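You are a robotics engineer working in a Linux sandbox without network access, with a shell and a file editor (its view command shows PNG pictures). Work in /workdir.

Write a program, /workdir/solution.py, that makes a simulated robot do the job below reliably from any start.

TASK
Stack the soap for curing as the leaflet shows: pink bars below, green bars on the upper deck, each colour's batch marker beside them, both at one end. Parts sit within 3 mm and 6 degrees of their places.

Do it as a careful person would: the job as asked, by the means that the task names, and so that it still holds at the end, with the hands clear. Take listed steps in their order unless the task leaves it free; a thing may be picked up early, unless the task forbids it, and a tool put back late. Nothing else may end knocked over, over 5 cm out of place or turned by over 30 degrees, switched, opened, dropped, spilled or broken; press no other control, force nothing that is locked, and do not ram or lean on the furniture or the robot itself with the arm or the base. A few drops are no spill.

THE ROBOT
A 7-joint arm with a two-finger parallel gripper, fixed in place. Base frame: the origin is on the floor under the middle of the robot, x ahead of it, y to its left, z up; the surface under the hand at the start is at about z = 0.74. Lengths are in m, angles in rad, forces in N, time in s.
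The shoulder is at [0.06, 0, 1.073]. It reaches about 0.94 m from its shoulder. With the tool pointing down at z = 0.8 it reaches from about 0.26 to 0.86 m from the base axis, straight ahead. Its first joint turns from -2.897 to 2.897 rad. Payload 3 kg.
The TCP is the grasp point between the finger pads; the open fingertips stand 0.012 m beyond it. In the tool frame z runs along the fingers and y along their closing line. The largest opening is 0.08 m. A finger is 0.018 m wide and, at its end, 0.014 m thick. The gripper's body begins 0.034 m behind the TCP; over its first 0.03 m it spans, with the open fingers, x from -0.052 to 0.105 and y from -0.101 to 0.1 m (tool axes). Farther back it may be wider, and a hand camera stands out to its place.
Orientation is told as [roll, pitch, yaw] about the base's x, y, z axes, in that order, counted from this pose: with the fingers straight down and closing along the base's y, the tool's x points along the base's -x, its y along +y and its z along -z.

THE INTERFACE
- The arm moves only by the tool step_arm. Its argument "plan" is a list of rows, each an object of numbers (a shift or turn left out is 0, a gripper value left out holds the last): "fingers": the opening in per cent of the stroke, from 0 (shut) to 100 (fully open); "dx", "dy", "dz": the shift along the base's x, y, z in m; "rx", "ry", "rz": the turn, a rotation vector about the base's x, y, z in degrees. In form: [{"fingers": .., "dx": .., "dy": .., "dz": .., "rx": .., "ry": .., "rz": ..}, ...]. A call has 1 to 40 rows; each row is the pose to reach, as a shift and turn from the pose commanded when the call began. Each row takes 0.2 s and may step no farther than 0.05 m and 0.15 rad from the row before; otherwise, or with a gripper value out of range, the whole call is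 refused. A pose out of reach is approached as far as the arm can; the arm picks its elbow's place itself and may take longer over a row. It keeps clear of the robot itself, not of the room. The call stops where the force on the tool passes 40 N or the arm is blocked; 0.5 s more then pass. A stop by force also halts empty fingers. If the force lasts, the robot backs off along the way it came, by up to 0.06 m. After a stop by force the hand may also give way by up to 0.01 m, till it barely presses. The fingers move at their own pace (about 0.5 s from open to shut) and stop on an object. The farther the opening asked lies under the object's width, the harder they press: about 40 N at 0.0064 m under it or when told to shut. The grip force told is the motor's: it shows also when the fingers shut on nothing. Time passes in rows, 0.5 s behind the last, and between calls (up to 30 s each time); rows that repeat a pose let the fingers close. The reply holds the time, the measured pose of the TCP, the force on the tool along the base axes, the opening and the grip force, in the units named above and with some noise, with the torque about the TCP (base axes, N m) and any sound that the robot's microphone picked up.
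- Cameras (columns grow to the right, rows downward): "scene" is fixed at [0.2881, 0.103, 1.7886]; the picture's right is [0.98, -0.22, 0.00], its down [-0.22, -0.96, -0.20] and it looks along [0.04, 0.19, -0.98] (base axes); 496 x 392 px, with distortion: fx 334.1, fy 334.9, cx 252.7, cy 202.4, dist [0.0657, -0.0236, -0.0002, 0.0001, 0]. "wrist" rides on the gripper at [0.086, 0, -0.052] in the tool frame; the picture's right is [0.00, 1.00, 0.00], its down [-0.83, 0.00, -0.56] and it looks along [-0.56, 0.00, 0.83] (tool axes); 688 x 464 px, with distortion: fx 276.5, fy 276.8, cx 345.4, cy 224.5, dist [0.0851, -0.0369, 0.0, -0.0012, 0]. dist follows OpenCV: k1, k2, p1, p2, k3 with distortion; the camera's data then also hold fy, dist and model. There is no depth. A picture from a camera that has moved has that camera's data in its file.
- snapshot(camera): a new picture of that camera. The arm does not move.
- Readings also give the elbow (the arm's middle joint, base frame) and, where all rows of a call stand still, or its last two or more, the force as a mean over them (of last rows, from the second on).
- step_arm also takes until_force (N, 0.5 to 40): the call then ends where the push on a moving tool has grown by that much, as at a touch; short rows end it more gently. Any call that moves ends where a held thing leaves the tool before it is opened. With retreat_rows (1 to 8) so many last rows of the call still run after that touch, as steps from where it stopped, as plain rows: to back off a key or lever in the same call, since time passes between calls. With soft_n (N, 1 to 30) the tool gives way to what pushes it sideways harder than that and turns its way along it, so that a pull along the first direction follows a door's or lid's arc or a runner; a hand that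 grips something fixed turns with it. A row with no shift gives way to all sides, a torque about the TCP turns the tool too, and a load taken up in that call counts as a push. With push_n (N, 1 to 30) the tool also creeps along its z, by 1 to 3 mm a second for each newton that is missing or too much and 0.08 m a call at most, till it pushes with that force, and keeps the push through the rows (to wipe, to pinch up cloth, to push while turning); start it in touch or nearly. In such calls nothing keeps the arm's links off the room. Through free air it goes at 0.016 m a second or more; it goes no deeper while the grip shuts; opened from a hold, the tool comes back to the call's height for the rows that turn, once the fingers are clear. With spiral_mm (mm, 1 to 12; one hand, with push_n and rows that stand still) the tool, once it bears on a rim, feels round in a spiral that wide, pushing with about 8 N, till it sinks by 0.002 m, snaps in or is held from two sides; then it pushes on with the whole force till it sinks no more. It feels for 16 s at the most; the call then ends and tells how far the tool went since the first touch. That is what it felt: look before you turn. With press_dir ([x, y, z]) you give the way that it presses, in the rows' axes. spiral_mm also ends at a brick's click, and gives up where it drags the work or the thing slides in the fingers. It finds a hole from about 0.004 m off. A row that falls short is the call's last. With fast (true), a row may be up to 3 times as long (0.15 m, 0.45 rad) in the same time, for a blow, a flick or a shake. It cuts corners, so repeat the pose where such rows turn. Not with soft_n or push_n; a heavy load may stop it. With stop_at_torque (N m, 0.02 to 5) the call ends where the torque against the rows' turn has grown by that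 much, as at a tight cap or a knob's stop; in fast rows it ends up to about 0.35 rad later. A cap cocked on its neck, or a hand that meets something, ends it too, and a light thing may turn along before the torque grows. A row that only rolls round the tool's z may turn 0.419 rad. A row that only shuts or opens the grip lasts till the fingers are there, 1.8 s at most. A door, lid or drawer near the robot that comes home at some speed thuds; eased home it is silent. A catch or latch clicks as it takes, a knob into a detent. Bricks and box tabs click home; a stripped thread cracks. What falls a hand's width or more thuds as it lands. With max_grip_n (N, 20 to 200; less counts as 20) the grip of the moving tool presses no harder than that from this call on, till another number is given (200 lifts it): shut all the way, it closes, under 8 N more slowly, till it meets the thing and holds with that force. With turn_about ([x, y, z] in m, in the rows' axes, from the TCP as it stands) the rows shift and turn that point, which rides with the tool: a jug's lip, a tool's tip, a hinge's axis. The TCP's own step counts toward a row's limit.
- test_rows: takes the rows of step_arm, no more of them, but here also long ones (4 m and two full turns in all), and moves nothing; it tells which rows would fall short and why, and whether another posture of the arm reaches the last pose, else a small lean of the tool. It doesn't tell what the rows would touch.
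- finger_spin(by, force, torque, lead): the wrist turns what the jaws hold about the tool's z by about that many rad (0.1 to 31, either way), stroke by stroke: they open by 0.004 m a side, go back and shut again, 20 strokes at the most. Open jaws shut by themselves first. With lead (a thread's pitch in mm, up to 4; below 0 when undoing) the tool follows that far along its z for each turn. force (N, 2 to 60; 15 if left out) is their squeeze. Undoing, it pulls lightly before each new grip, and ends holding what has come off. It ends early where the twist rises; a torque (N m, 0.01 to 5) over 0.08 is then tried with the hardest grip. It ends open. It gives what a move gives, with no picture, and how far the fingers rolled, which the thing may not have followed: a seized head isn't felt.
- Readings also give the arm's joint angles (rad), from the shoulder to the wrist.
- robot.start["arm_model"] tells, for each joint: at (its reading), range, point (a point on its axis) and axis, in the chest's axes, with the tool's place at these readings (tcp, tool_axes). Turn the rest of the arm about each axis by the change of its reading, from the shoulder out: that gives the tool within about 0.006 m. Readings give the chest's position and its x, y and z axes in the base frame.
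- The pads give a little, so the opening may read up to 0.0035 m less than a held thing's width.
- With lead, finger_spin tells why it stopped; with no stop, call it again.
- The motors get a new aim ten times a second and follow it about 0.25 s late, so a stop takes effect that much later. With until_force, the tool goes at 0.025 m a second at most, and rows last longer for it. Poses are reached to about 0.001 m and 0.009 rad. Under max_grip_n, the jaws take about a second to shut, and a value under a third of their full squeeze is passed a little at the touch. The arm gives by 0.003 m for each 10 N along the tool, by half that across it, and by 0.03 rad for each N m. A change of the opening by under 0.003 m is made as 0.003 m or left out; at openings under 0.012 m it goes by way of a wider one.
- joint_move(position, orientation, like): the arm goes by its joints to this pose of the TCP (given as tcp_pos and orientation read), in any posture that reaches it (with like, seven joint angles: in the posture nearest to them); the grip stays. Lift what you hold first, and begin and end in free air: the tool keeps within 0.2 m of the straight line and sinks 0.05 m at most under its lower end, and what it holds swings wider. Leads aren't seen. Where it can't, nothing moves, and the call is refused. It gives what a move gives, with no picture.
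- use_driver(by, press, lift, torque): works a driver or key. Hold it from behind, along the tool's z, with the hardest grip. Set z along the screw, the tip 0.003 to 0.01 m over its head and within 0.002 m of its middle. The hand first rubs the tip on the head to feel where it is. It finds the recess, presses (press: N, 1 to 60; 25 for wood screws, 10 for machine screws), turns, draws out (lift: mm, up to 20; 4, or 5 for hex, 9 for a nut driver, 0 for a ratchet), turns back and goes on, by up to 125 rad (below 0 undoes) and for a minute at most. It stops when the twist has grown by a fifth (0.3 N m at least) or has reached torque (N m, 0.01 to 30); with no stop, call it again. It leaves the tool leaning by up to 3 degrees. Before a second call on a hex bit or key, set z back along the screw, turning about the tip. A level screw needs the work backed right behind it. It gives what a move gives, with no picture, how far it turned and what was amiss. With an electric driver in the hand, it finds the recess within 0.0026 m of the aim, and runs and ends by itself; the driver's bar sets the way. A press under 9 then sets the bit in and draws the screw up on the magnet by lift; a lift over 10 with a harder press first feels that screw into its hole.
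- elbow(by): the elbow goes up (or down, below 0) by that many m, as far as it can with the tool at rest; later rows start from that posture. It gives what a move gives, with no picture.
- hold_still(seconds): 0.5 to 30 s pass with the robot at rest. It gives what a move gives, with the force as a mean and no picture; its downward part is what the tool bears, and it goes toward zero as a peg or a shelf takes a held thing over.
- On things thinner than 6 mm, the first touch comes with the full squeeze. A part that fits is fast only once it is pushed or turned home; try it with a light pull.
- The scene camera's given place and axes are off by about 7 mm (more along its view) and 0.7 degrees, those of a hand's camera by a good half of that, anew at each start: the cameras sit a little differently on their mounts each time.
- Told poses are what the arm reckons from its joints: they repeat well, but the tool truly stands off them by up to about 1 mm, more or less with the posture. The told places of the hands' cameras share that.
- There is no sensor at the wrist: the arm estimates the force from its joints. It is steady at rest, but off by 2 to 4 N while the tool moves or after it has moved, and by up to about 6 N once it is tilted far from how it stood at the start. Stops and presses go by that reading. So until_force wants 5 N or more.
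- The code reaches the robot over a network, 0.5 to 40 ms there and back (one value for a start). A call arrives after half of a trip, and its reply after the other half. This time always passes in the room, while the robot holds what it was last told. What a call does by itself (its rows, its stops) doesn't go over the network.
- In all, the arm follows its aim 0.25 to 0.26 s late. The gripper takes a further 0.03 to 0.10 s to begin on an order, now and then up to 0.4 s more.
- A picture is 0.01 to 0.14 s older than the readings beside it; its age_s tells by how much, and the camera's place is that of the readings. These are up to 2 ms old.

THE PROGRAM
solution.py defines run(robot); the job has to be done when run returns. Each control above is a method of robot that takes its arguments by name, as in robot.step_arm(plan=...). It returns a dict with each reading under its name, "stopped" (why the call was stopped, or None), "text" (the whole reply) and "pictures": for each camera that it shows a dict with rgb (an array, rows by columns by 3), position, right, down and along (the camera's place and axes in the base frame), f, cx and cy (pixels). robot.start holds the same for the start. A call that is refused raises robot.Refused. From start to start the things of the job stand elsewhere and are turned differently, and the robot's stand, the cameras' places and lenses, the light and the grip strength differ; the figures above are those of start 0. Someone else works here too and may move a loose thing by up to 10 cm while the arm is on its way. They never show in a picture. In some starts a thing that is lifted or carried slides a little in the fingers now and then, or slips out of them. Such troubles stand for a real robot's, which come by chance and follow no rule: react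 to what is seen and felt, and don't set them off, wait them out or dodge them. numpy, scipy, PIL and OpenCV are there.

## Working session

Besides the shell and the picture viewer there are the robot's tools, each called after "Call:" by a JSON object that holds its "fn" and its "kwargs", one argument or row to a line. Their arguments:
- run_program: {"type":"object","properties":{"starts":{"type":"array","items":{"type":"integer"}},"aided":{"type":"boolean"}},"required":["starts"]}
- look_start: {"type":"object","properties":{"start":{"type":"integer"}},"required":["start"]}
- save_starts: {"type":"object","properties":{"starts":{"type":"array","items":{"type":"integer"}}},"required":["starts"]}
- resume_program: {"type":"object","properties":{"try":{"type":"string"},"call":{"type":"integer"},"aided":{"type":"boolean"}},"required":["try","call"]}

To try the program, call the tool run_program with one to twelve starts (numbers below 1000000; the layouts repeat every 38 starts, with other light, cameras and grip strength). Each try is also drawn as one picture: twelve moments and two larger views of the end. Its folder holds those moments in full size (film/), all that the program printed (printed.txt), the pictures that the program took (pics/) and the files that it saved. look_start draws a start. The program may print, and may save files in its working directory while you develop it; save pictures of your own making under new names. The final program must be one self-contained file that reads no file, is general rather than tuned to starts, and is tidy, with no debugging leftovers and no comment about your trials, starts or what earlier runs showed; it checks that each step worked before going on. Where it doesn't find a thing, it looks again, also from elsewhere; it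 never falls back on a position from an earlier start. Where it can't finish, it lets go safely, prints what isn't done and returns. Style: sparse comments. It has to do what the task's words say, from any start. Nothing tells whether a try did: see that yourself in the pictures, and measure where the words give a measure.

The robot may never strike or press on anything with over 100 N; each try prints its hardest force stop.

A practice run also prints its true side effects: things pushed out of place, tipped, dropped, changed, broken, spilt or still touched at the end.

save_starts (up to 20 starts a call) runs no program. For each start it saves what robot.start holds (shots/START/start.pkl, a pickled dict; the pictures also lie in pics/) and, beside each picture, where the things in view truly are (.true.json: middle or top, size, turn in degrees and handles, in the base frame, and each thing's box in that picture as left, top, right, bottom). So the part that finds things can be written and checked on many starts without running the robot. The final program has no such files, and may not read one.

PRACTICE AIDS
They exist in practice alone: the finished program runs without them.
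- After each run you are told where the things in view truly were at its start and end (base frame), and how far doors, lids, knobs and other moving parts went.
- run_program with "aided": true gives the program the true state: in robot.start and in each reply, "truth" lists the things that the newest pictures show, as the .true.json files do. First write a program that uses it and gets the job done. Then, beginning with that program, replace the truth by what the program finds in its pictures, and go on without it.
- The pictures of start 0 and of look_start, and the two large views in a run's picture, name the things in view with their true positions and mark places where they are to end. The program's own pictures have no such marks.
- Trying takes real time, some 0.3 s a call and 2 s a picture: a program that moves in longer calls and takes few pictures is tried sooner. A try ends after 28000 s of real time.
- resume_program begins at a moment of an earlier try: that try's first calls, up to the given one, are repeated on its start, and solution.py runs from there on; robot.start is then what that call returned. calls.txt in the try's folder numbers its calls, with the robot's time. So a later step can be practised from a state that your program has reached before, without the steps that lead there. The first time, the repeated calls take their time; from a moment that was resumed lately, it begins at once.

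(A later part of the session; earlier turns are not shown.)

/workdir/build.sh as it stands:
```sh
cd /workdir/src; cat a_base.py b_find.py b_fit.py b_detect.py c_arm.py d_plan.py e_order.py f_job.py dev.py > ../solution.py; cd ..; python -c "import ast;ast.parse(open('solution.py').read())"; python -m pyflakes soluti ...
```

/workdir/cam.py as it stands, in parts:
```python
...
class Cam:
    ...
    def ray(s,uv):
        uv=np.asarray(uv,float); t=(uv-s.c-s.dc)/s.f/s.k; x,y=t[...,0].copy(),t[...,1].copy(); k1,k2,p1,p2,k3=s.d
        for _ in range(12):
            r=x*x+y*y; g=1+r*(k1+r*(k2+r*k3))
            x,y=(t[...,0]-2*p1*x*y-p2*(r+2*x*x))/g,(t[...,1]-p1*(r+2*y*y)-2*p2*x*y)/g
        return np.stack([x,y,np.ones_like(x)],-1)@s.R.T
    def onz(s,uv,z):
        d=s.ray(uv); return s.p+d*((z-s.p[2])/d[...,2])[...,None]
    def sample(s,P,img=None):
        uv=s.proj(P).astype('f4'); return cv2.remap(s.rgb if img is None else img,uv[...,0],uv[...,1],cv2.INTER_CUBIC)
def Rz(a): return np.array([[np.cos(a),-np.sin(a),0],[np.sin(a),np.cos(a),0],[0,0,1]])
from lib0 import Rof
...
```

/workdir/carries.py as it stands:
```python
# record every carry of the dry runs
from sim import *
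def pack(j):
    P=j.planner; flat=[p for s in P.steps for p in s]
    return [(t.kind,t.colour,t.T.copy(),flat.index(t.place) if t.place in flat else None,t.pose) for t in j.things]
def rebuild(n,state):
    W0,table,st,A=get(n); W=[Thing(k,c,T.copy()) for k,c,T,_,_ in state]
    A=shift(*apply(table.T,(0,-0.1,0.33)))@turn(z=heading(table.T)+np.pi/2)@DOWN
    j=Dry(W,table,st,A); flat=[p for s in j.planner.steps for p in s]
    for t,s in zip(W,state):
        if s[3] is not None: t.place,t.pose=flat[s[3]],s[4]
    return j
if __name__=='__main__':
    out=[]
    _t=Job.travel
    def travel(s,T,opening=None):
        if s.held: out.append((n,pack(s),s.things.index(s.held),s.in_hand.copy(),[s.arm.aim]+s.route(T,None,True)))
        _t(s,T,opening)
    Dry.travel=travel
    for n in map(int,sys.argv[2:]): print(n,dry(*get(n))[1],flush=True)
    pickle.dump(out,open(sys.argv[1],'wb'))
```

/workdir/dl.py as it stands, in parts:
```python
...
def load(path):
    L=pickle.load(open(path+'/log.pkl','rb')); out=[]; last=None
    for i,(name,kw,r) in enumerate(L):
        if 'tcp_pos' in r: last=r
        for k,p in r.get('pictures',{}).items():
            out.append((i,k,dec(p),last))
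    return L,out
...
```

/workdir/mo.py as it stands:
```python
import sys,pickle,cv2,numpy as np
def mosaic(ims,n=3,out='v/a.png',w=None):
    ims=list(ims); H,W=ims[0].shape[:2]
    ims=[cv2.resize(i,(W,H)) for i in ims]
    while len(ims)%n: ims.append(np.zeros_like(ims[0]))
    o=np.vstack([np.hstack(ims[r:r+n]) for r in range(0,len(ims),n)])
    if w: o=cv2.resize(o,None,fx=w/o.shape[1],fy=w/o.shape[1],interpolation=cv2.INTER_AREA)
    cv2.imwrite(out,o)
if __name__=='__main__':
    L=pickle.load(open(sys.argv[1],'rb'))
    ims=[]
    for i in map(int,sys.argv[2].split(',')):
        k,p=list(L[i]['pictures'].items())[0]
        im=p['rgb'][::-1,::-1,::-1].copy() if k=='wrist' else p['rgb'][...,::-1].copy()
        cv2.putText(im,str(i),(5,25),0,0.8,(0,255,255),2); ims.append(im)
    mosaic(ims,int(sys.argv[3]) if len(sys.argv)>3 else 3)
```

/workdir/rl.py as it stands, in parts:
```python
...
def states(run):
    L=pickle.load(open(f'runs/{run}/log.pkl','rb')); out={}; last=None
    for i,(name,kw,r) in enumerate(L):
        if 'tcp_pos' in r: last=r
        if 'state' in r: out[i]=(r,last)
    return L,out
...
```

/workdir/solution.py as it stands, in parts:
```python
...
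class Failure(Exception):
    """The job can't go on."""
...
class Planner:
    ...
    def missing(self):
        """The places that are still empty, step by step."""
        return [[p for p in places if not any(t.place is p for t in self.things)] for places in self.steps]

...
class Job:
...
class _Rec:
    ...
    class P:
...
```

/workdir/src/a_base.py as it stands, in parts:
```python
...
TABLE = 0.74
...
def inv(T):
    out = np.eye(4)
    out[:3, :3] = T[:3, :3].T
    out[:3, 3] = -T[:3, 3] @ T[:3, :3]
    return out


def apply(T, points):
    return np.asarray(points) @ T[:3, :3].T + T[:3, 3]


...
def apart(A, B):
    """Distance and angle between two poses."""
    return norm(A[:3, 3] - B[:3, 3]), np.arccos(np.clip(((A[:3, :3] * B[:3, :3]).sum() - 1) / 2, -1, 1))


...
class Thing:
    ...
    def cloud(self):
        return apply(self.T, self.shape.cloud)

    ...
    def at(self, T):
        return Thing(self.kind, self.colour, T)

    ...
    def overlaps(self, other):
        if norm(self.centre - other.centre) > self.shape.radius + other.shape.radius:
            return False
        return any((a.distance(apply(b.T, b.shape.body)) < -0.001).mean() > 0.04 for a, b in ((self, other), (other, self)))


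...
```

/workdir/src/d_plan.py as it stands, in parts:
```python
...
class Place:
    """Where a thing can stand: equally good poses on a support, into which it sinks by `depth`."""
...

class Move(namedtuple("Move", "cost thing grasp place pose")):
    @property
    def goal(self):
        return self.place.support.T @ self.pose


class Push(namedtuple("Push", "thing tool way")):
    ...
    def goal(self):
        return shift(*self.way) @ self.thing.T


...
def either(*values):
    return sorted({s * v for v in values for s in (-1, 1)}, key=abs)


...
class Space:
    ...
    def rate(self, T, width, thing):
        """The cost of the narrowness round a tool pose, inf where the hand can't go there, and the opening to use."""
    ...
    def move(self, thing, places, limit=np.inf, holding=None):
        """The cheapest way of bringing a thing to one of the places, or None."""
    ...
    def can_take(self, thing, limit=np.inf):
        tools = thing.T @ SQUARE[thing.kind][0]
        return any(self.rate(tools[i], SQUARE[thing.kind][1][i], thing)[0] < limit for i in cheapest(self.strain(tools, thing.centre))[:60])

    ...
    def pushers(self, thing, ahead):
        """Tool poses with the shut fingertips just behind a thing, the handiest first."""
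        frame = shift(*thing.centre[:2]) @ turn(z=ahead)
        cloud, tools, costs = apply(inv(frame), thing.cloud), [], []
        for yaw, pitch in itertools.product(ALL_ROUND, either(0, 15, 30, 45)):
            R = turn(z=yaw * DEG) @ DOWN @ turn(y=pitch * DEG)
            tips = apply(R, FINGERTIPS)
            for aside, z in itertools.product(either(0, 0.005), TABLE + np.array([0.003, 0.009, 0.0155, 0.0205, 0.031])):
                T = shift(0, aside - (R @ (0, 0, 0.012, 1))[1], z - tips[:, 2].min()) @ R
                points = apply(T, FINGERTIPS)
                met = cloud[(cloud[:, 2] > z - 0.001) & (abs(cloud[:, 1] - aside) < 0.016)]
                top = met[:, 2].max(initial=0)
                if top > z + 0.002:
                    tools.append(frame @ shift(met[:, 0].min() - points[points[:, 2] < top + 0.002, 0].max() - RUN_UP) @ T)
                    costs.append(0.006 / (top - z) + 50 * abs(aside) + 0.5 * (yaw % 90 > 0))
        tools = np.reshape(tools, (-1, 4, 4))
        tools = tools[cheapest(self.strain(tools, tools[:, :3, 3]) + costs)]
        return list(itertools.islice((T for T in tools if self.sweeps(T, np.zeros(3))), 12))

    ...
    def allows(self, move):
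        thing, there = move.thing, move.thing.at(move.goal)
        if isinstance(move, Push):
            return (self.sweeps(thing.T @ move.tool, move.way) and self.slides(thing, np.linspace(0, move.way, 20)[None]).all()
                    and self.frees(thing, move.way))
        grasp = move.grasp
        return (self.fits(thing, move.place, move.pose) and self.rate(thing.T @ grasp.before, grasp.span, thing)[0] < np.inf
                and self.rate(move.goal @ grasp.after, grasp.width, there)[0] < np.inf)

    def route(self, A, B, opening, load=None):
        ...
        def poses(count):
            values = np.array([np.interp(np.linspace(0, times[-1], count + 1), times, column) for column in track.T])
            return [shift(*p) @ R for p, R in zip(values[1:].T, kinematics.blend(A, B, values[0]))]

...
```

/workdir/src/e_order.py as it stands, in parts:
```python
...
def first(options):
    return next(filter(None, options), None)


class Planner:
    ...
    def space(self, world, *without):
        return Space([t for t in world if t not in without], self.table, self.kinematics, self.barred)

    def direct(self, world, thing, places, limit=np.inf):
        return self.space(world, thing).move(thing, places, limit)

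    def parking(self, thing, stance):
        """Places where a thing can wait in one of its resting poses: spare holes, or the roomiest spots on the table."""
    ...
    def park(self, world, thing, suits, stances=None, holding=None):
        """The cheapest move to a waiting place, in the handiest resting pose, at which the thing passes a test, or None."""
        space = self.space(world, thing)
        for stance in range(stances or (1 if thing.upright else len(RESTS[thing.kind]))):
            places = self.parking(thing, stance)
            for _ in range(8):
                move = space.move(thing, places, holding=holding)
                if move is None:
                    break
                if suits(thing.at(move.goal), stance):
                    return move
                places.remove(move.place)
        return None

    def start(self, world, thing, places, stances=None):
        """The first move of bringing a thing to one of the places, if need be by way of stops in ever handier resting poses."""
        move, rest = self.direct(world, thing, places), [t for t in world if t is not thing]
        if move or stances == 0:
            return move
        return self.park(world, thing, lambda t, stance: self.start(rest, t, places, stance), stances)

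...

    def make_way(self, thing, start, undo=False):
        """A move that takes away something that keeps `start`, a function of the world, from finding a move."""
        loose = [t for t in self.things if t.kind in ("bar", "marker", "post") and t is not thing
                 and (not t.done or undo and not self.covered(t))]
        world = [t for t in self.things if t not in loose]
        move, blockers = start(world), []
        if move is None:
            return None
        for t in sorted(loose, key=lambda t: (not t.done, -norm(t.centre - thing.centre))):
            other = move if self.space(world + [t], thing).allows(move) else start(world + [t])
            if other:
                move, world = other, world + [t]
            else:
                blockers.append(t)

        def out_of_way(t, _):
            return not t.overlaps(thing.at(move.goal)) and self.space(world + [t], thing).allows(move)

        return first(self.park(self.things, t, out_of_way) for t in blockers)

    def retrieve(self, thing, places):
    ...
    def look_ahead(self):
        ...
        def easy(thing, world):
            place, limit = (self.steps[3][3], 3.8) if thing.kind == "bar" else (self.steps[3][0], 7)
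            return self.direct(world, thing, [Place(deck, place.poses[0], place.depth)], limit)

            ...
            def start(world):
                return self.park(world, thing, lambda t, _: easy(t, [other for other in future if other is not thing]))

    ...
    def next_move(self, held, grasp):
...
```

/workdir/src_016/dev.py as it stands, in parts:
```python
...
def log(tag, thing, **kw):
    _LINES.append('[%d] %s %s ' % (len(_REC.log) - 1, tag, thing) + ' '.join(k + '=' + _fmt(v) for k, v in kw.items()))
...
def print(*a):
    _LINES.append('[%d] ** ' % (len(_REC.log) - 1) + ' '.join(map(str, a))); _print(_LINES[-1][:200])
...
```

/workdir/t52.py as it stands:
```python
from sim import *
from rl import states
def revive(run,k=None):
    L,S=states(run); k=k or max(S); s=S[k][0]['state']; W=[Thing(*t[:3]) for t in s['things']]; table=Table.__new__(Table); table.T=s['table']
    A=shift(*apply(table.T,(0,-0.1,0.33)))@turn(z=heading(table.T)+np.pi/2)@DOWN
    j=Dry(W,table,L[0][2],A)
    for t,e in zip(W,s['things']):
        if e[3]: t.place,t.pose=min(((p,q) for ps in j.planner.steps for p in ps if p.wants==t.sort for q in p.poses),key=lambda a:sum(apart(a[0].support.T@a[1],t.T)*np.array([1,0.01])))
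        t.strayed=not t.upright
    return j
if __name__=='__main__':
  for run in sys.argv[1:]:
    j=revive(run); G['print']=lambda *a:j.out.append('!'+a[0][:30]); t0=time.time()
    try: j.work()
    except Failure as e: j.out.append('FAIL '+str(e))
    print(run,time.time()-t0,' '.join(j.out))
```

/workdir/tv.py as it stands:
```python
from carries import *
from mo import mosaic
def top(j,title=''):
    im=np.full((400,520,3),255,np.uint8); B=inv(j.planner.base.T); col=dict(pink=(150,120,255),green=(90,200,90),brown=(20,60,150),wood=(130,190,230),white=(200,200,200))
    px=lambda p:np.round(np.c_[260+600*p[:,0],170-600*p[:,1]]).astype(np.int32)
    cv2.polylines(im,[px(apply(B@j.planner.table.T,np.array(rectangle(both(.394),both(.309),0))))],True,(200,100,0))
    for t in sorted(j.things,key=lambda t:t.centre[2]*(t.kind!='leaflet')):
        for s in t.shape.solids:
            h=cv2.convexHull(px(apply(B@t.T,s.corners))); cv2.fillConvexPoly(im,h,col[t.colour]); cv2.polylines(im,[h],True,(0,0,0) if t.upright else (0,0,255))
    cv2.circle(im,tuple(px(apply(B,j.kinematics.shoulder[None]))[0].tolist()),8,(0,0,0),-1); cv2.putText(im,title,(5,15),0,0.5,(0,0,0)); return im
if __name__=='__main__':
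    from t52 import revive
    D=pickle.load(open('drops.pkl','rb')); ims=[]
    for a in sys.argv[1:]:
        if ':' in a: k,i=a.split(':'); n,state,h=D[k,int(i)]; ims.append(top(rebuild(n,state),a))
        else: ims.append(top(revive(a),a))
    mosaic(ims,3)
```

```bash
cd /workdir; python - <<'E'
p='/workdir/src/d_plan.py'; s=open(p).read()
s=s.replace("for aside, z in itertools.product(either(0, 0.005), TABLE","for aside, z in itertools.product(either(0, 0.006, 0.0115 * (yaw % 180 == 0)), TABLE")
s=s.replace("met = cloud[(cloud[:, 2] > z - 0.001) & (abs(cloud[:, 1] - aside) < 0.016)]","met = cloud[(cloud[:, 2] > z - 0.001) & (abs(cloud[:, 1] - aside) < 0.017)]")
open(p,'w').write(s)
E
cat > t53.py <<'E'
from t52 import *
j=revive('014_start47'); P=j.planner; th=[t for t in j.things if not t.upright and t.kind=='post'][0]
B=inv(P.base.T); nm=lambda t:f'{t}{np.round(1000*apply(B,t.centre)[:2])}'
_p=Planner.park
def park(s,world,thing,suits,*a,**k):
    m=_p(s,world,thing,suits,*a,**k)
    if suits.__name__=='out_of_way': print('  park',nm(thing),m and (round(m.cost,1),np.round(1000*apply(B,m.goal[:3,3]))))
    return m
Planner.park=park
_m=Planner.make_way
def mw(s,t,start,undo=False):
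    print('make_way',undo); return _m(s,t,start,undo)
Planner.make_way=mw
for i in range(4):
    m=P.next_move(None,None); print('MOVE',nm(m.thing)); 
    m.thing.T=m.goal; m.thing.place=m.place if m.place.wants else None; m.thing.pose=m.pose
E
python t53.py | cut -c1-250
```

```text
make_way False
make_way False
make_way True
  park pink bar[115.   0.] (np.float64(4.5), array([-219., -183.,  -28.]))
MOVE pink bar[115.   0.]
make_way False
make_way False
make_way True
  park pink marker[157.   0.] None
  park green marker[268.  78.] (np.float64(1.6), array([-280.,   62.,  -25.]))
MOVE green marker[268.  78.]
make_way False
make_way False
make_way True
  park pink marker[157.   0.] None
make_way True
MOVE pink bar[-219. -183.]
make_way False
make_way False
make_way True
  park pink bar[115.   0.] (np.float64(4.5), array([-219., -183.,  -28.]))
MOVE pink bar[115.   0.]
```

```bash
cd /workdir; python - <<'E'
p='/workdir/src/e_order.py'; s=open(p).read()
s=s.replace('''    def make_way(self, thing, start, undo=False):
        """A move that takes away something that keeps `start`, a function of the world, from finding a move."""
        loose = [t for t in self.things if t.kind in ("bar", "marker", "post") and t is not thing
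''','''    def make_way(self, thing, start, undo=False, wanted=None):
        """A move that takes away something that keeps `start`, a function of the world, from finding a move.

        With `undo`, that may be a thing that is in its place already. `wanted` is the thing that it is all for.
        """
        loose = [t for t in self.things if t.kind in ("bar", "marker", "post") and t not in (thing, wanted)
''')
s=s.replace('''        return first(self.park(self.things, t, out_of_way) for t in blockers)
''','''        return (first(self.park(self.things, t, out_of_way) for t in blockers)
                or first(self.make_way(t, lambda world: self.park(world, t, out_of_way), undo, thing) for t in blockers if not wanted))
''')
open(p,'w').write(s)
E
export OMP_NUM_THREADS=1 OPENBLAS_NUM_THREADS=1; python t52.py 014_start47;  timeout 560 python rec.py post:16,25,29,30-60; sort -k2 -n rec.txt | grep -v "True.* [1-4]mv" | cut -c1-170
```

```text
014_start47 22.03907823562622 pB4>table gM>holder P>holder pM>base P11/30,60>holder pM pB P/15,15 P D gM/25,25 gB gB gB gB gB gB5/15,15
{'post': Counter({True: 30, False: 3})}
post 16 True L10 b at [ 102 -122    9] z=[-1.  0.  0.] 8mv 19s pB5>table P>holder pM>deck P14/15,75>deck pM pB P P
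post 25 False L3 b at [132  53   9] z=[-1. -0.  0.] 2mv 12s P P FAIL post
post 29 False L1 b at [116  47   9] z=[-1. -0.  0.] 2mv 16s P P FAIL post
post 32 True L3 b at [212 -43   9] z=[-1.  0. -0.] 6mv 13s pB4>table P>holder P13/15,75>deck pB P P
post 37 True L13 b at [168  48  29] z=[-0.9  0.   0.4] 12mv 24s pM4>deck P>holder gB>table P14/30,75>deck pM5/25,25 pB pB4 pB5 P
post 38 True L9 b at [-159   75    9] z=[-1. -0.  0.] 11mv 27s P>deck PUSH126(2s) P10/45,45>holder pB pB P P P P/15,15
post 49 True L7 b at [-90  78   9] z=[-1.  0. -0.] 12mv 37s P>deck PUSH161(3s) P13/15,75>holder pB pB pB5/15,15 P P P
post 55 True L16 b at [153  56  31] z=[-0.9 -0.   0.4] 8mv 15s pB4>table pM>deck P>deck P8/42,15>table P11/30,60>holder pM pB P
post 56 False L14 b at [226  96   9] z=[-1. -0. -0.] 2mv 15s P P FAIL post
post 57 True L13 b at [-150 -149    9] z=[-1. -0.  0.] 6mv 20s pB4>table(9s) gB>table gB>table P11/30,60>deck pB P
post 58 True L6 b at [  -7 -101    9] z=[-1. -0.  0.] 9mv 14s PUSH147(4s) P4>table P10/45,45>holder P>deck pM12/28,0>deck pM P P P
post 59 True L11 b at [198   5   9] z=[-1. -0.  0.] 12mv 66s P>deck(11s) PUSH42(3s) P4>table P12/15,75>holder pM pB P P P
```

```bash
cd /workdir; python mkres.py 016_start82 199; cat >> solution.py <<'E'
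_nm = Job.next_move
def _next(self):
    if not self.planner.missing()[0]: raise Failure('test over')
    return _nm(self)
Job.next_move = _next
E
```

```text
state from call 199
```

Call:
{"fn": "resume_program", "kwargs": {
  "try": "016_start82",
  "call": 199
}}

```text
start 82: the program ran to its end; ended at 453 s after 66 calls; force stops 0; side effects: none; picture: runs/019_start82/film.png
truly, at the start (base frame, m): rack base middle [0.504, 0.511, 0.754], turned -50.0 degrees; upper deck middle [0.36, 0.369, 0.749], turned -53.0 degrees; rack post middle [0.366, 0.694, 0.804], turned 45.0 degrees; rack post middle [0.332, 0.728, 0.804], turned 45.0 degrees; rack post middle [0.687, 0.373, 0.804], turned 45.0 degrees; rack post middle [0.721, 0.339, 0.804], turned 45.0 degrees; pink soap bar middle [0.194, 0.5, 0.773], turned 42.0 degrees; pink soap bar middle [0.118, 0.613, 0.773], turned 26.0 degrees; pink soap bar middle [0.542, 0.159, 0.773], turned 38.0 degrees; pink soap bar middle [0.236, 0.652, 0.773], turned 29.0 degrees; pink soap bar middle [0.619, 0.309, 0.773], turned 50.0 degrees; pink soap bar middle [0.703, 0.208, 0.773], turned 52.0 degrees; pink batch marker middle [0.372, 0.822, 0.765], turned -90.0 degrees; green soap bar middle [0.158, 0.567, 0.773], turned 39.0 degrees; green soap bar middle [0.483, 0.194, 0.773], turned 50.0 degrees; green soap bar middle [0.605, 0.115, 0.773], turned -90.0 degrees
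truly, at the end (base frame, m): rack base middle [0.504, 0.511, 0.754], turned -50.0 degrees; upper deck middle [0.361, 0.369, 0.749], turned -53.0 degrees; rack post middle [0.366, 0.694, 0.804], turned 45.0 degrees; rack post middle [0.265, 0.494, 0.806], turned 23.0 degrees; rack post middle [0.687, 0.373, 0.804], turned 45.0 degrees; rack post middle [0.721, 0.339, 0.804], turned 45.0 degrees; pink soap bar middle [0.46, 0.563, 0.793], turned 41.0 degrees; pink soap bar middle [0.49, 0.529, 0.793], turned 40.0 degrees; pink soap bar middle [0.578, 0.421, 0.793], turned 40.0 degrees; pink soap bar middle [0.52, 0.493, 0.793], turned 40.0 degrees; pink soap bar middle [0.43, 0.599, 0.793], turned 39.0 degrees; pink soap bar middle [0.548, 0.458, 0.793], turned 39.0 degrees; pink batch marker middle [0.564, 0.323, 0.748], turned -99.0 degrees; green soap bar middle [0.158, 0.567, 0.773], turned 39.0 degrees; green soap bar middle [0.548, 0.13, 0.773], turned 90.0 degrees; green soap bar middle [0.605, 0.115, 0.773], turned -90.0 degrees
[66] ** Not finished: there is no room or reach for moving the pink marker.
67 calls, 17 pictures, 201 s, cpu 51 s
```

```bash
cd /workdir; grep -v "stock\|offer\|travel\|locate" runs/019_start82/log.txt | cut -c1-170
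```

```text
[1] MOVE green bar cost=1.02 to=table
[5] grip green bar width=25.70 off=(-0.2 -0.1 0.2) r=(0.1 -0.0 0.0) lean=0.00 at=(0.0 0.0 45.5)
[8] load green bar first=0.72 sup=0.72 d=(-1.1 0.3 0.1) r=(0.1 -0.1 0.0)
[10] down green bar off=(-0.1 0.1 -5.3) r=(0.0 0.2 -0.1) touched=False short=-0.10 f=(-0.3 0.1 5.2)
[13] put green bar sup=0.78 d=(-0.1 -1.7 0.0) r=(0.0 0.0 -0.0)
[17] pushed pink marker stopped=False way=(99.0 -99.0 0.0) at=(587.9 280.0 748.3) lean=0.00
[29] examined pink marker n=4 at=(563.4 322.3 748.3) z=(-1.0 0.0 -0.1)
[29] MOVE green bar cost=2.87 to=table
[33] grip green bar width=25.70 off=(0.1 -0.4 -0.0) r=(0.1 -0.0 0.0) lean=0.00 at=(0.0 0.0 45.5)
[36] load green bar first=0.62 sup=0.69 d=(-0.9 0.2 0.7) r=(0.2 0.3 -0.1)
[38] down green bar off=(-0.2 0.0 -4.9) r=(-0.0 0.1 0.1) touched=True short=0.10 f=(0.6 -0.2 1.0)
[41] put green bar sup=0.77 d=(0.6 0.5 0.0) r=(0.0 0.0 0.5)
[41] MOVE green bar cost=1.45 to=table
[45] grip green bar width=25.70 off=(0.1 0.1 -0.2) r=(-0.2 0.2 0.2) lean=0.00 at=(0.0 12.0 45.5)
[48] load green bar first=0.83 sup=0.83 d=(0.6 0.3 0.9) r=(-0.1 0.7 0.0)
[50] down green bar off=(-0.3 -0.2 -5.0) r=(0.1 -0.0 -0.2) touched=True short=0.30 f=(0.1 0.2 -0.2)
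[53] put green bar sup=0.81 d=(0.3 -0.7 0.0) r=(0.0 0.0 0.1)
[53] MOVE green bar cost=3.09 to=table
[57] grip green bar width=25.70 off=(-0.7 0.1 0.2) r=(-0.0 0.0 -0.3) lean=0.00 at=(0.0 0.0 58.5)
[61] load green bar first=0.76 sup=0.79 d=(0.1 0.5 0.9) r=(0.0 -0.4 -0.1)
[63] down green bar off=(0.8 -0.3 -5.4) r=(-0.2 -0.1 0.1) touched=True short=-0.30 f=(0.0 -1.0 -0.9)
[66] put green bar sup=0.81 d=(0.4 0.3 0.0) r=(0.0 0.0 0.2)
[66] ** Not finished: there is no room or reach for moving the pink marker.
```

```bash
cd /workdir; cat > t53.py <<'E'
from t52 import *
from tv import top,mosaic
ims=[top(revive('019_start82',k),str(k)) for k in (16,41,66)] if 0 else None
L,S=states('019_start82'); ks=sorted(S); print(ks)
L0=pickle.load(open('runs/016_start82/log.pkl','rb'))
E
sed -i "s/j=Dry(W,table,L\[0\]\[2\],A)/j=Dry(W,table,L[0][2],A)/" t52.py; python t53.py; python - <<'E'
import sys; sys.argv=['x']
from t52 import *
from tv import top,mosaic
mosaic([top(revive('019_start82',k),str(k)) for k in (15,31,66)],3)
j=revive('019_start82'); P=j.planner; th=[t for t in j.things if not t.upright and t.kind=='marker'][0]; B=inv(P.base.T)
sp=P.space(j.things,th); print(sp.can_take(th))
pl=P.parking(th,1); rest=[t for t in j.things if t is not th]
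for p in pl:
    m=sp.move(th,[p]); print(np.round(1000*apply(B,p.point)),round(p.cost,1),len(p.poses),m and round(m.cost,1), m and bool(P.start(rest,th.at(m.goal),P.missing()[0][:1],1)))
E
```

```text
[3, 8, 13, 15, 22, 25, 27, 29, 31, 36, 41, 43, 48, 53, 55, 61, 66]
True
[ 227. -116.  -18.] 1.0 16 7.2 False
[285. -91. -18.] 1.0 16 7.5 False
[222. -56. -18.] 1.0 16 6.7 False
[300. -29. -18.] 1.0 16 7.2 False
[ 126. -104.  -18.] 1.1 8 6.9 False
[ -75. -102.  -18.] 1.2 8 None None
[-224. -235.  -18.] 1.2 12 None None
[ 216. -217.  -18.] 1.2 16 None None
[  66. -110.  -18.] 1.3 10 7.0 False
[-15. -97. -18.] 1.3 10 None None
[259. 208. -18.] 1.4 16 None None
[-126. -124.  -18.] 1.4 2 None None
```

View /workdir/v/a.png

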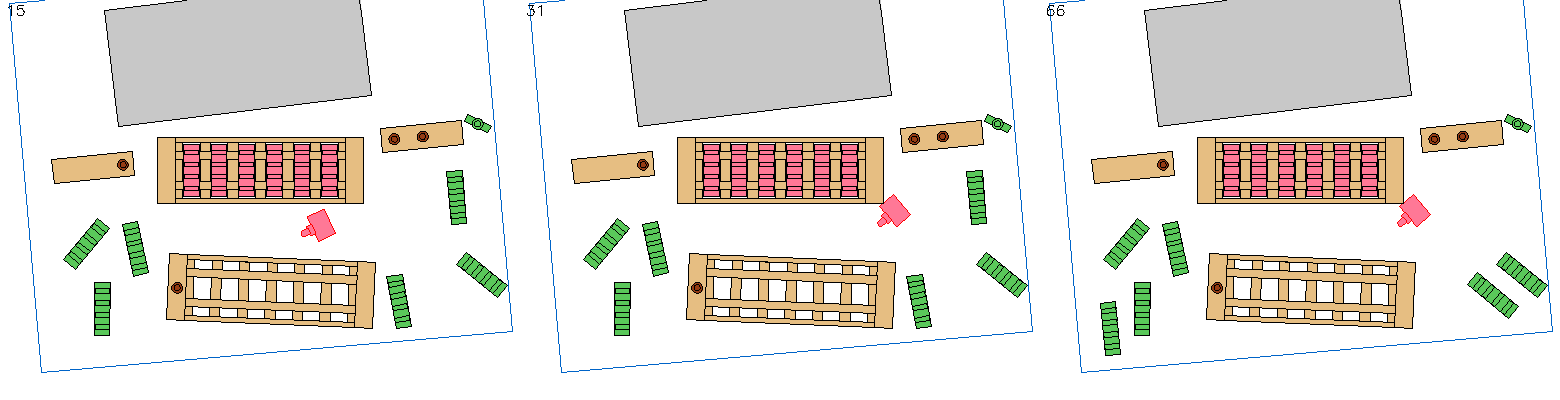

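```bash
cd /workdir; python - <<'E'
p='/workdir/src/d_plan.py'; s=open(p).read()
s=s.replace('''class Move(namedtuple("Move", "cost thing grasp place pose")):
    @property''','''class Move(namedtuple("Move", "cost thing grasp place pose then", defaults=[None])):
    """A thing is taken and put down; `then` is its next move, if this one only leads up to that."""

    @property''')
s=s.replace('''                and self.rate(move.goal @ grasp.after, grasp.width, there)[0] < np.inf)
''','''                and self.rate(move.goal @ grasp.after, grasp.width, there)[0] < np.inf and (not move.then or self.allows(move.then)))
''')
open(p,'w').write(s)
p='/workdir/src/e_order.py'; s=open(p).read()
s=s.replace('''            for _ in range(8):
                move = space.move(thing, places, holding=holding)
                if move is None:
                    break
                if suits(thing.at(move.goal), stance):
                    return move
                places.remove(move.place)
''','''            for _ in range(12):
                move = space.move(thing, places, holding=holding)
                if move is None:
                    break
                if onward := suits(thing.at(move.goal), stance):
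                    return move if onward is True else move._replace(then=onward)
                move.place.cost += 2
                move.place.poses = [T for T in move.place.poses if apart(T, move.pose)[1] > 0.8]
''')
s=s.replace('''            return not t.overlaps(thing.at(move.goal)) and self.space(world + [t], thing).allows(move)
''','''            return bool(self.space(world + [t], thing).allows(move))
''')
s=s.replace("return self.direct(world, thing, [Place(deck, place.poses[0], place.depth)], limit)","return self.direct(world, thing, [Place(deck, place.poses[0], place.depth)], limit) is not None")
open(p,'w').write(s)
E
export OMP_NUM_THREADS=1 OPENBLAS_NUM_THREADS=1; python t52.py 019_start82 016_start82;  timeout 500 python rec.py marker:0-40; sort -k2 -n rec.txt | grep -v "True.* [1-3]mv" | cut -c1-170
```

```text
019_start82 34.84363412857056 P>deck(14s) pM7>table pM14/20,75>deck pM/25,25>deck pM P P P P D gM gB gB gB/15,15 gB gB4 gB
016_start82 47.55261206626892 gB>table(10s) PUSH140(3s) gB>table(10s) gB>table(10s) pM>table pM15/20,75>deck pM/25,25>deck pM P P P P D gM gB gB gB gB gB gB
{'marker': Counter({True: 30, False: 10})}
marker 1 False L9 p at [ -7 -44  34] z=[-0.6  0.7 -0.4] 7mv 24s PUSH63(2s) pB pB pB pB pB pB5 FAIL pink marker
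marker 2 False L3 g at [323 142   9] z=[-1.  -0.  -0.1] 6mv 28s gB gB gB gB gB gB4 FAIL green marker
marker 4 False L18 g at [188 -11  25] z=[0. 0. 1.] 0mv 5s gM10/60,60 !Setback: the arm doesn't get t gM10/60,60 !Setback: the arm doesn't get t gM10/60,60 !Setback: the a
marker 7 False L11 g at [208   1  22] z=[ 0.9  0.2 -0.5] 6mv 16s gB gB gB gB gB gB FAIL green marker
marker 8 False L5 p at [-292  -24   21] z=[ 0.6 -0.8  0. ] 6mv 32s pB pB pB pB pB4 pB6 FAIL pink marker
marker 9 True L17 p at [190 -55  36] z=[ 0.9 -0.3 -0.2] 6mv 42s pB>table(19s) gB4>table(9s) pB5>table(10s) pM11>table pM14/20,75>holder pM/25,25
marker 14 True L16 p at [ 127 -169   21] z=[ 0.8 -0.5  0.3] 4mv 35s P>deck(30s) PUSH63(4s) pM12/30,70>holder pM
marker 17 True L16 p at [-293  -17    9] z=[ 1.   0.  -0.1] 4mv 10s P>deck gB>table pM13/21,75>holder pM
marker 18 True L6 p at [ -75 -137   23] z=[ 0.8  0.2 -0.5] 6mv 26s gB>table(9s) PUSH182(3s) gB>table(11s) pM/31,0>table pM13/25,70>deck pM
marker 19 True L7 p at [-215   66   22] z=[ 0. -1.  0.] 12mv 37s gB>table pM10/25,65>holder pB pB pB pB4 pB5/15,15 pM/20,20>holder pM
marker 21 False L15 p at [-115   34    9] z=[ 1.  -0.  -0.1] 6mv 62s pB(8s) pB(9s) pB(9s) pB4(11s) pB5(9s) pB5 FAIL pink marker
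marker 23 True L13 p at [-193  -36   22] z=[ 0. -1.  0.] 9mv 80s gB>table(20s) pB4>table(18s) gB>table(16s) PUSH42(5s) gB>table pB11/30,30>table(8s) PUSH21(4s) pM10/35,55
marker 25 False L1 g at [184 -30  17] z=[ 0.7 -0.5  0.5] 6mv 51s gB gB gB gB(9s) gB gB4 FAIL green marker
marker 26 False L8 g at [219 -22   9] z=[-1.  -0.  -0.1] 6mv 19s gB gB gB gB gB gB5/15,15 FAIL green marker
marker 27 True L13 p at [-309  -48    9] z=[ 1.  -0.  -0.1] 8mv 67s gB4>table(10s) P>deck(15s) gB9/30,30>table(10s) pB(19s) pB>table(10s) pM4>table pM13/25,70>deck pM
marker 29 True L0 p at [-191 -112    9] z=[ 1.   0.  -0.1] 5mv 28s gB>table(19s) PUSH77(4s) pM4>table pM14/20,75>holder pM5/25,25
marker 30 False L3 p at [132  80  19] z=[ 0.8  0.  -0.6] 0mv 8s FAIL pink marker
marker 32 True L1 g at [181 -35  20] z=[0.8 0.  0.6] 4mv 15s gB>table gB>table PUSH56(1s) gM9/24,75
marker 33 True L7 p at [-204   -6   19] z=[-0.8 -0.  -0.6] 12mv 131s P>deck(17s) pB>table(13s) PUSH140(2s) gB6/30,30>table(12s) pM4/28,0>table pM13/20,75>base pB pB pB
marker 37 False L13 g at [234  79  24] z=[-0.6  0.  -0.8] 6mv 31s gB gB gB gB gB4 gB5/15,15 FAIL green marker
marker 39 True L9 p at [-332   79    9] z=[ 1.  -0.  -0.1] 4mv 4s PUSH35(2s) pM4>table pM12/25,70>deck pM
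```

```bash
cd /workdir; export OMP_NUM_THREADS=1 OPENBLAS_NUM_THREADS=1; python tv.py marker:1 marker:2 marker:4 marker:7 marker:8 marker:21 marker:25 marker:26 marker:30 marker:37; python - <<'E'
import pickle,numpy as np
D=pickle.load(open('/workdir/drops.pkl','rb'))
print(','.join(str(i) for i in range(120) if D['bar',i][1][D['bar',i][2]][2][2,2]<0.99 or sum(s[2][2,2]<0.99 and s[0]=='bar' for s in D['bar',i][1])))
E
```

```text
2,4,7,9,11,13,14,15,23,24,25,26,30,31,32,34,35,41,45,47,48,49,50,58,64,66,72,73,77,82,89,93,96,99,108,109,110,111,112,113,114,115,117
```

View /workdir/v/a.png

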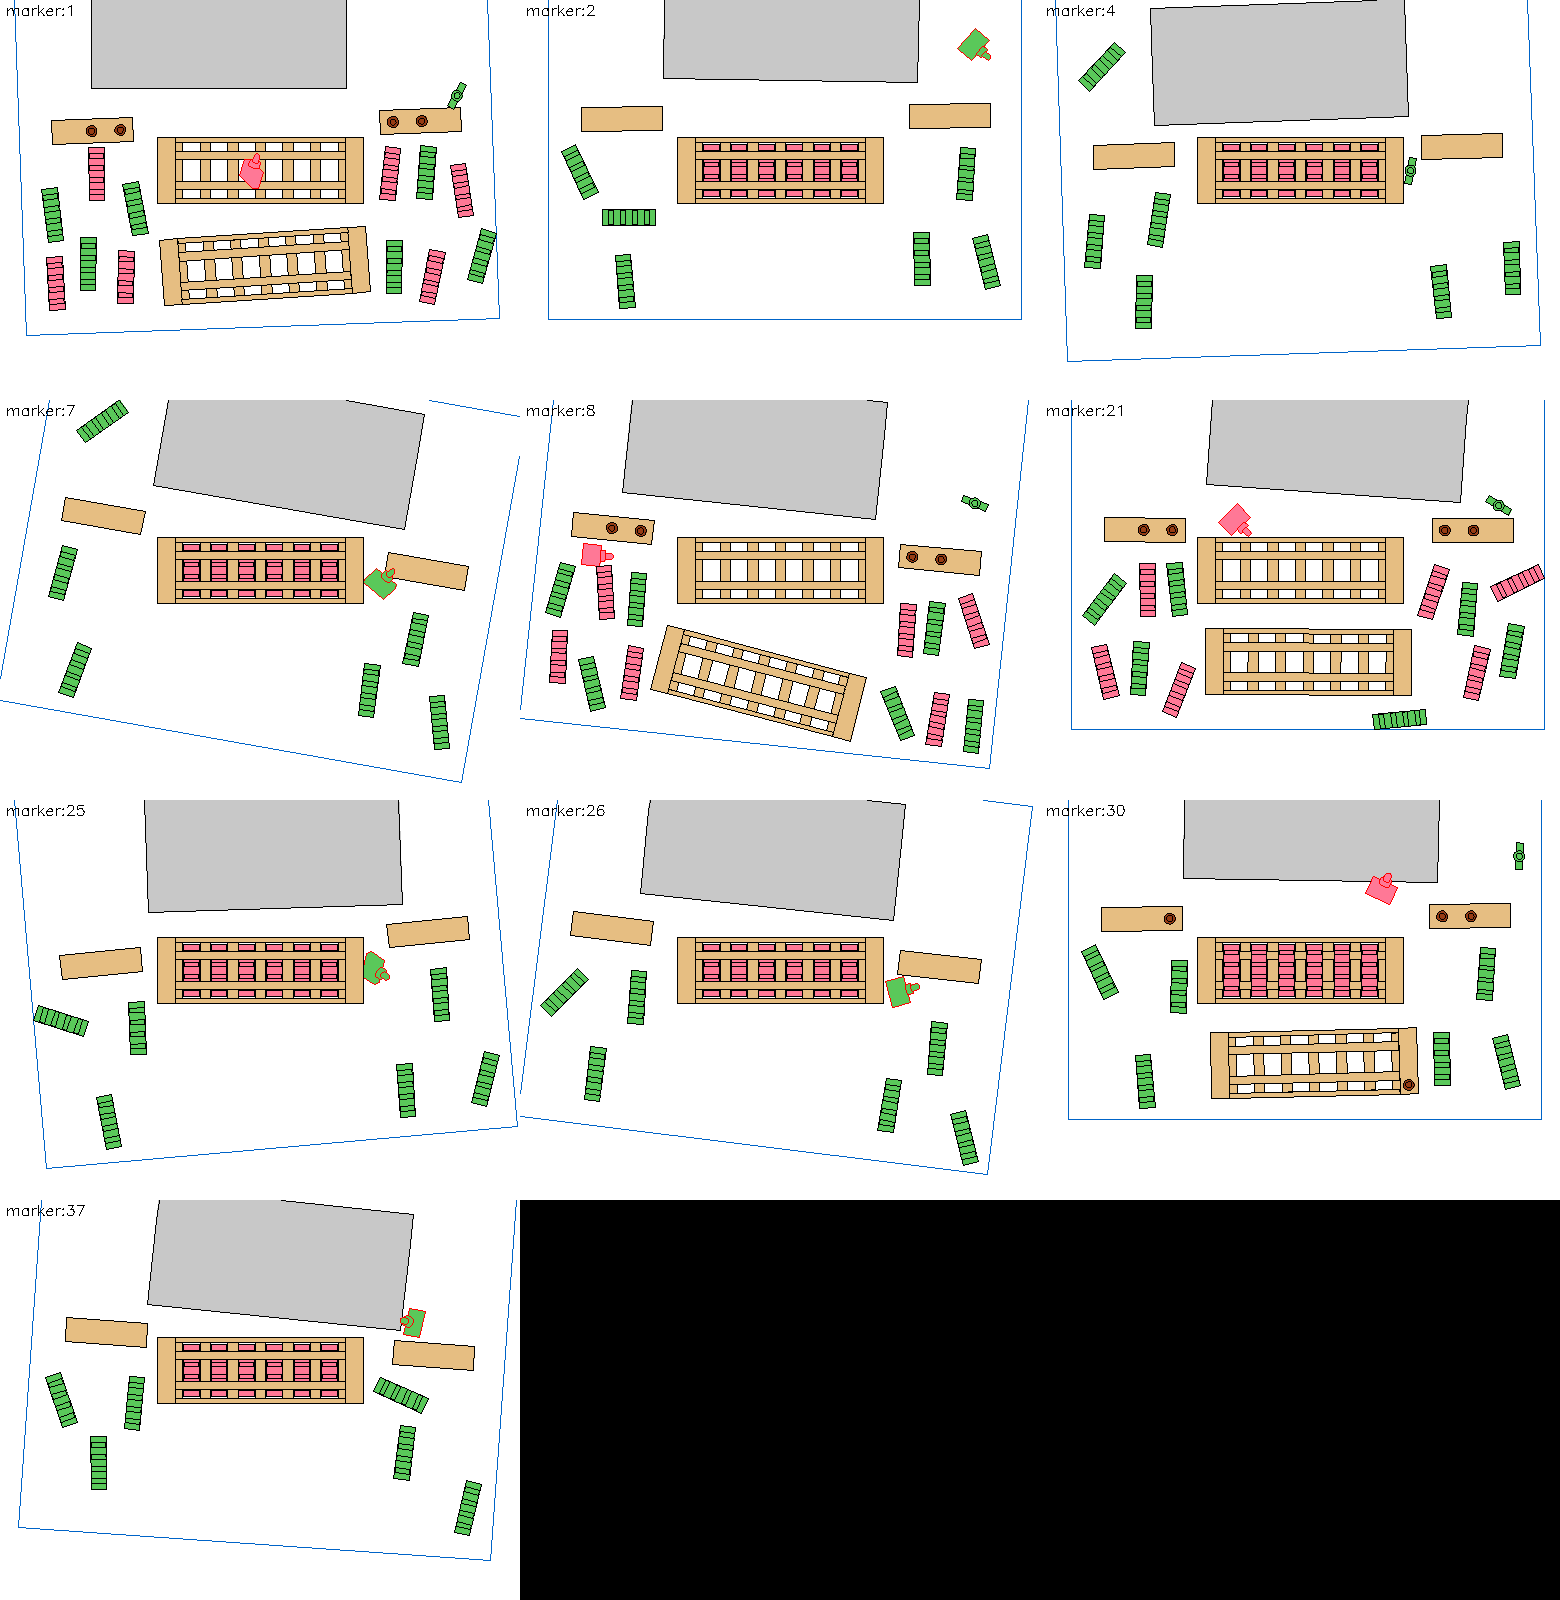

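```bash
cd /workdir; ls; wc -l src/*; cat build.sh
```

```text
build.sh
c0.pkl
c1.pkl
cal0.py
cam.py
carries.py
col0.py
dl.py
drop.py
drops.pkl
lib0.py
m2.py
m3.py
m4.py
m5.py
meas.py
mkres.py
mkw.py
mo.py
o0.txt
o1.txt
pics
rec.py
rec.txt
rl.py
runs
shots
sim.py
solution.py
src
src_013
src_016
start0
t1.py
t10.py
t11.py
t12.py
t13.py
t14.py
t15.py
t16.py
t17.py
t18.py
t19.py
t2.py
t20.py
t21.py
t22.py
t23.py
t24.py
t25.py
t26.py
t27.py
t28.py
t3.py
t30.py
t31.py
t32.py
t33.py
t34.py
t35.py
t36.py
t37.py
t38.py
t39.py
t4.py
t40.py
t41.py
t42.py
t43.py
t44.py
t45.py
t46.py
t47.py
t48.py
t49.py
t5.py
t50.py
t51.py
t52.py
t53.py
t6.py
t7.py
t8.py
t9.py
tl.py
tv.py
v
worlds.pkl
x4.npy
   417 src/a_base.py
   230 src/b_detect.py
    98 src/b_find.py
   163 src/b_fit.py
   150 src/c_arm.py
   390 src/d_plan.py
    56 src/dev.py
   174 src/e_order.py
   401 src/f_job.py
    26 src/t_drop.py
    13 src/t_near.py
    15 src/t_reach.py
    25 src/t_survey.py
  2158 total
cd /workdir/src; cat a_base.py b_find.py b_fit.py b_detect.py c_arm.py d_plan.py e_order.py f_job.py dev.py > ../solution.py; cd ..; python -c "import ast;ast.parse(open('solution.py').read())"; python -m pyflakes solution.py 2>/dev/null | head
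```

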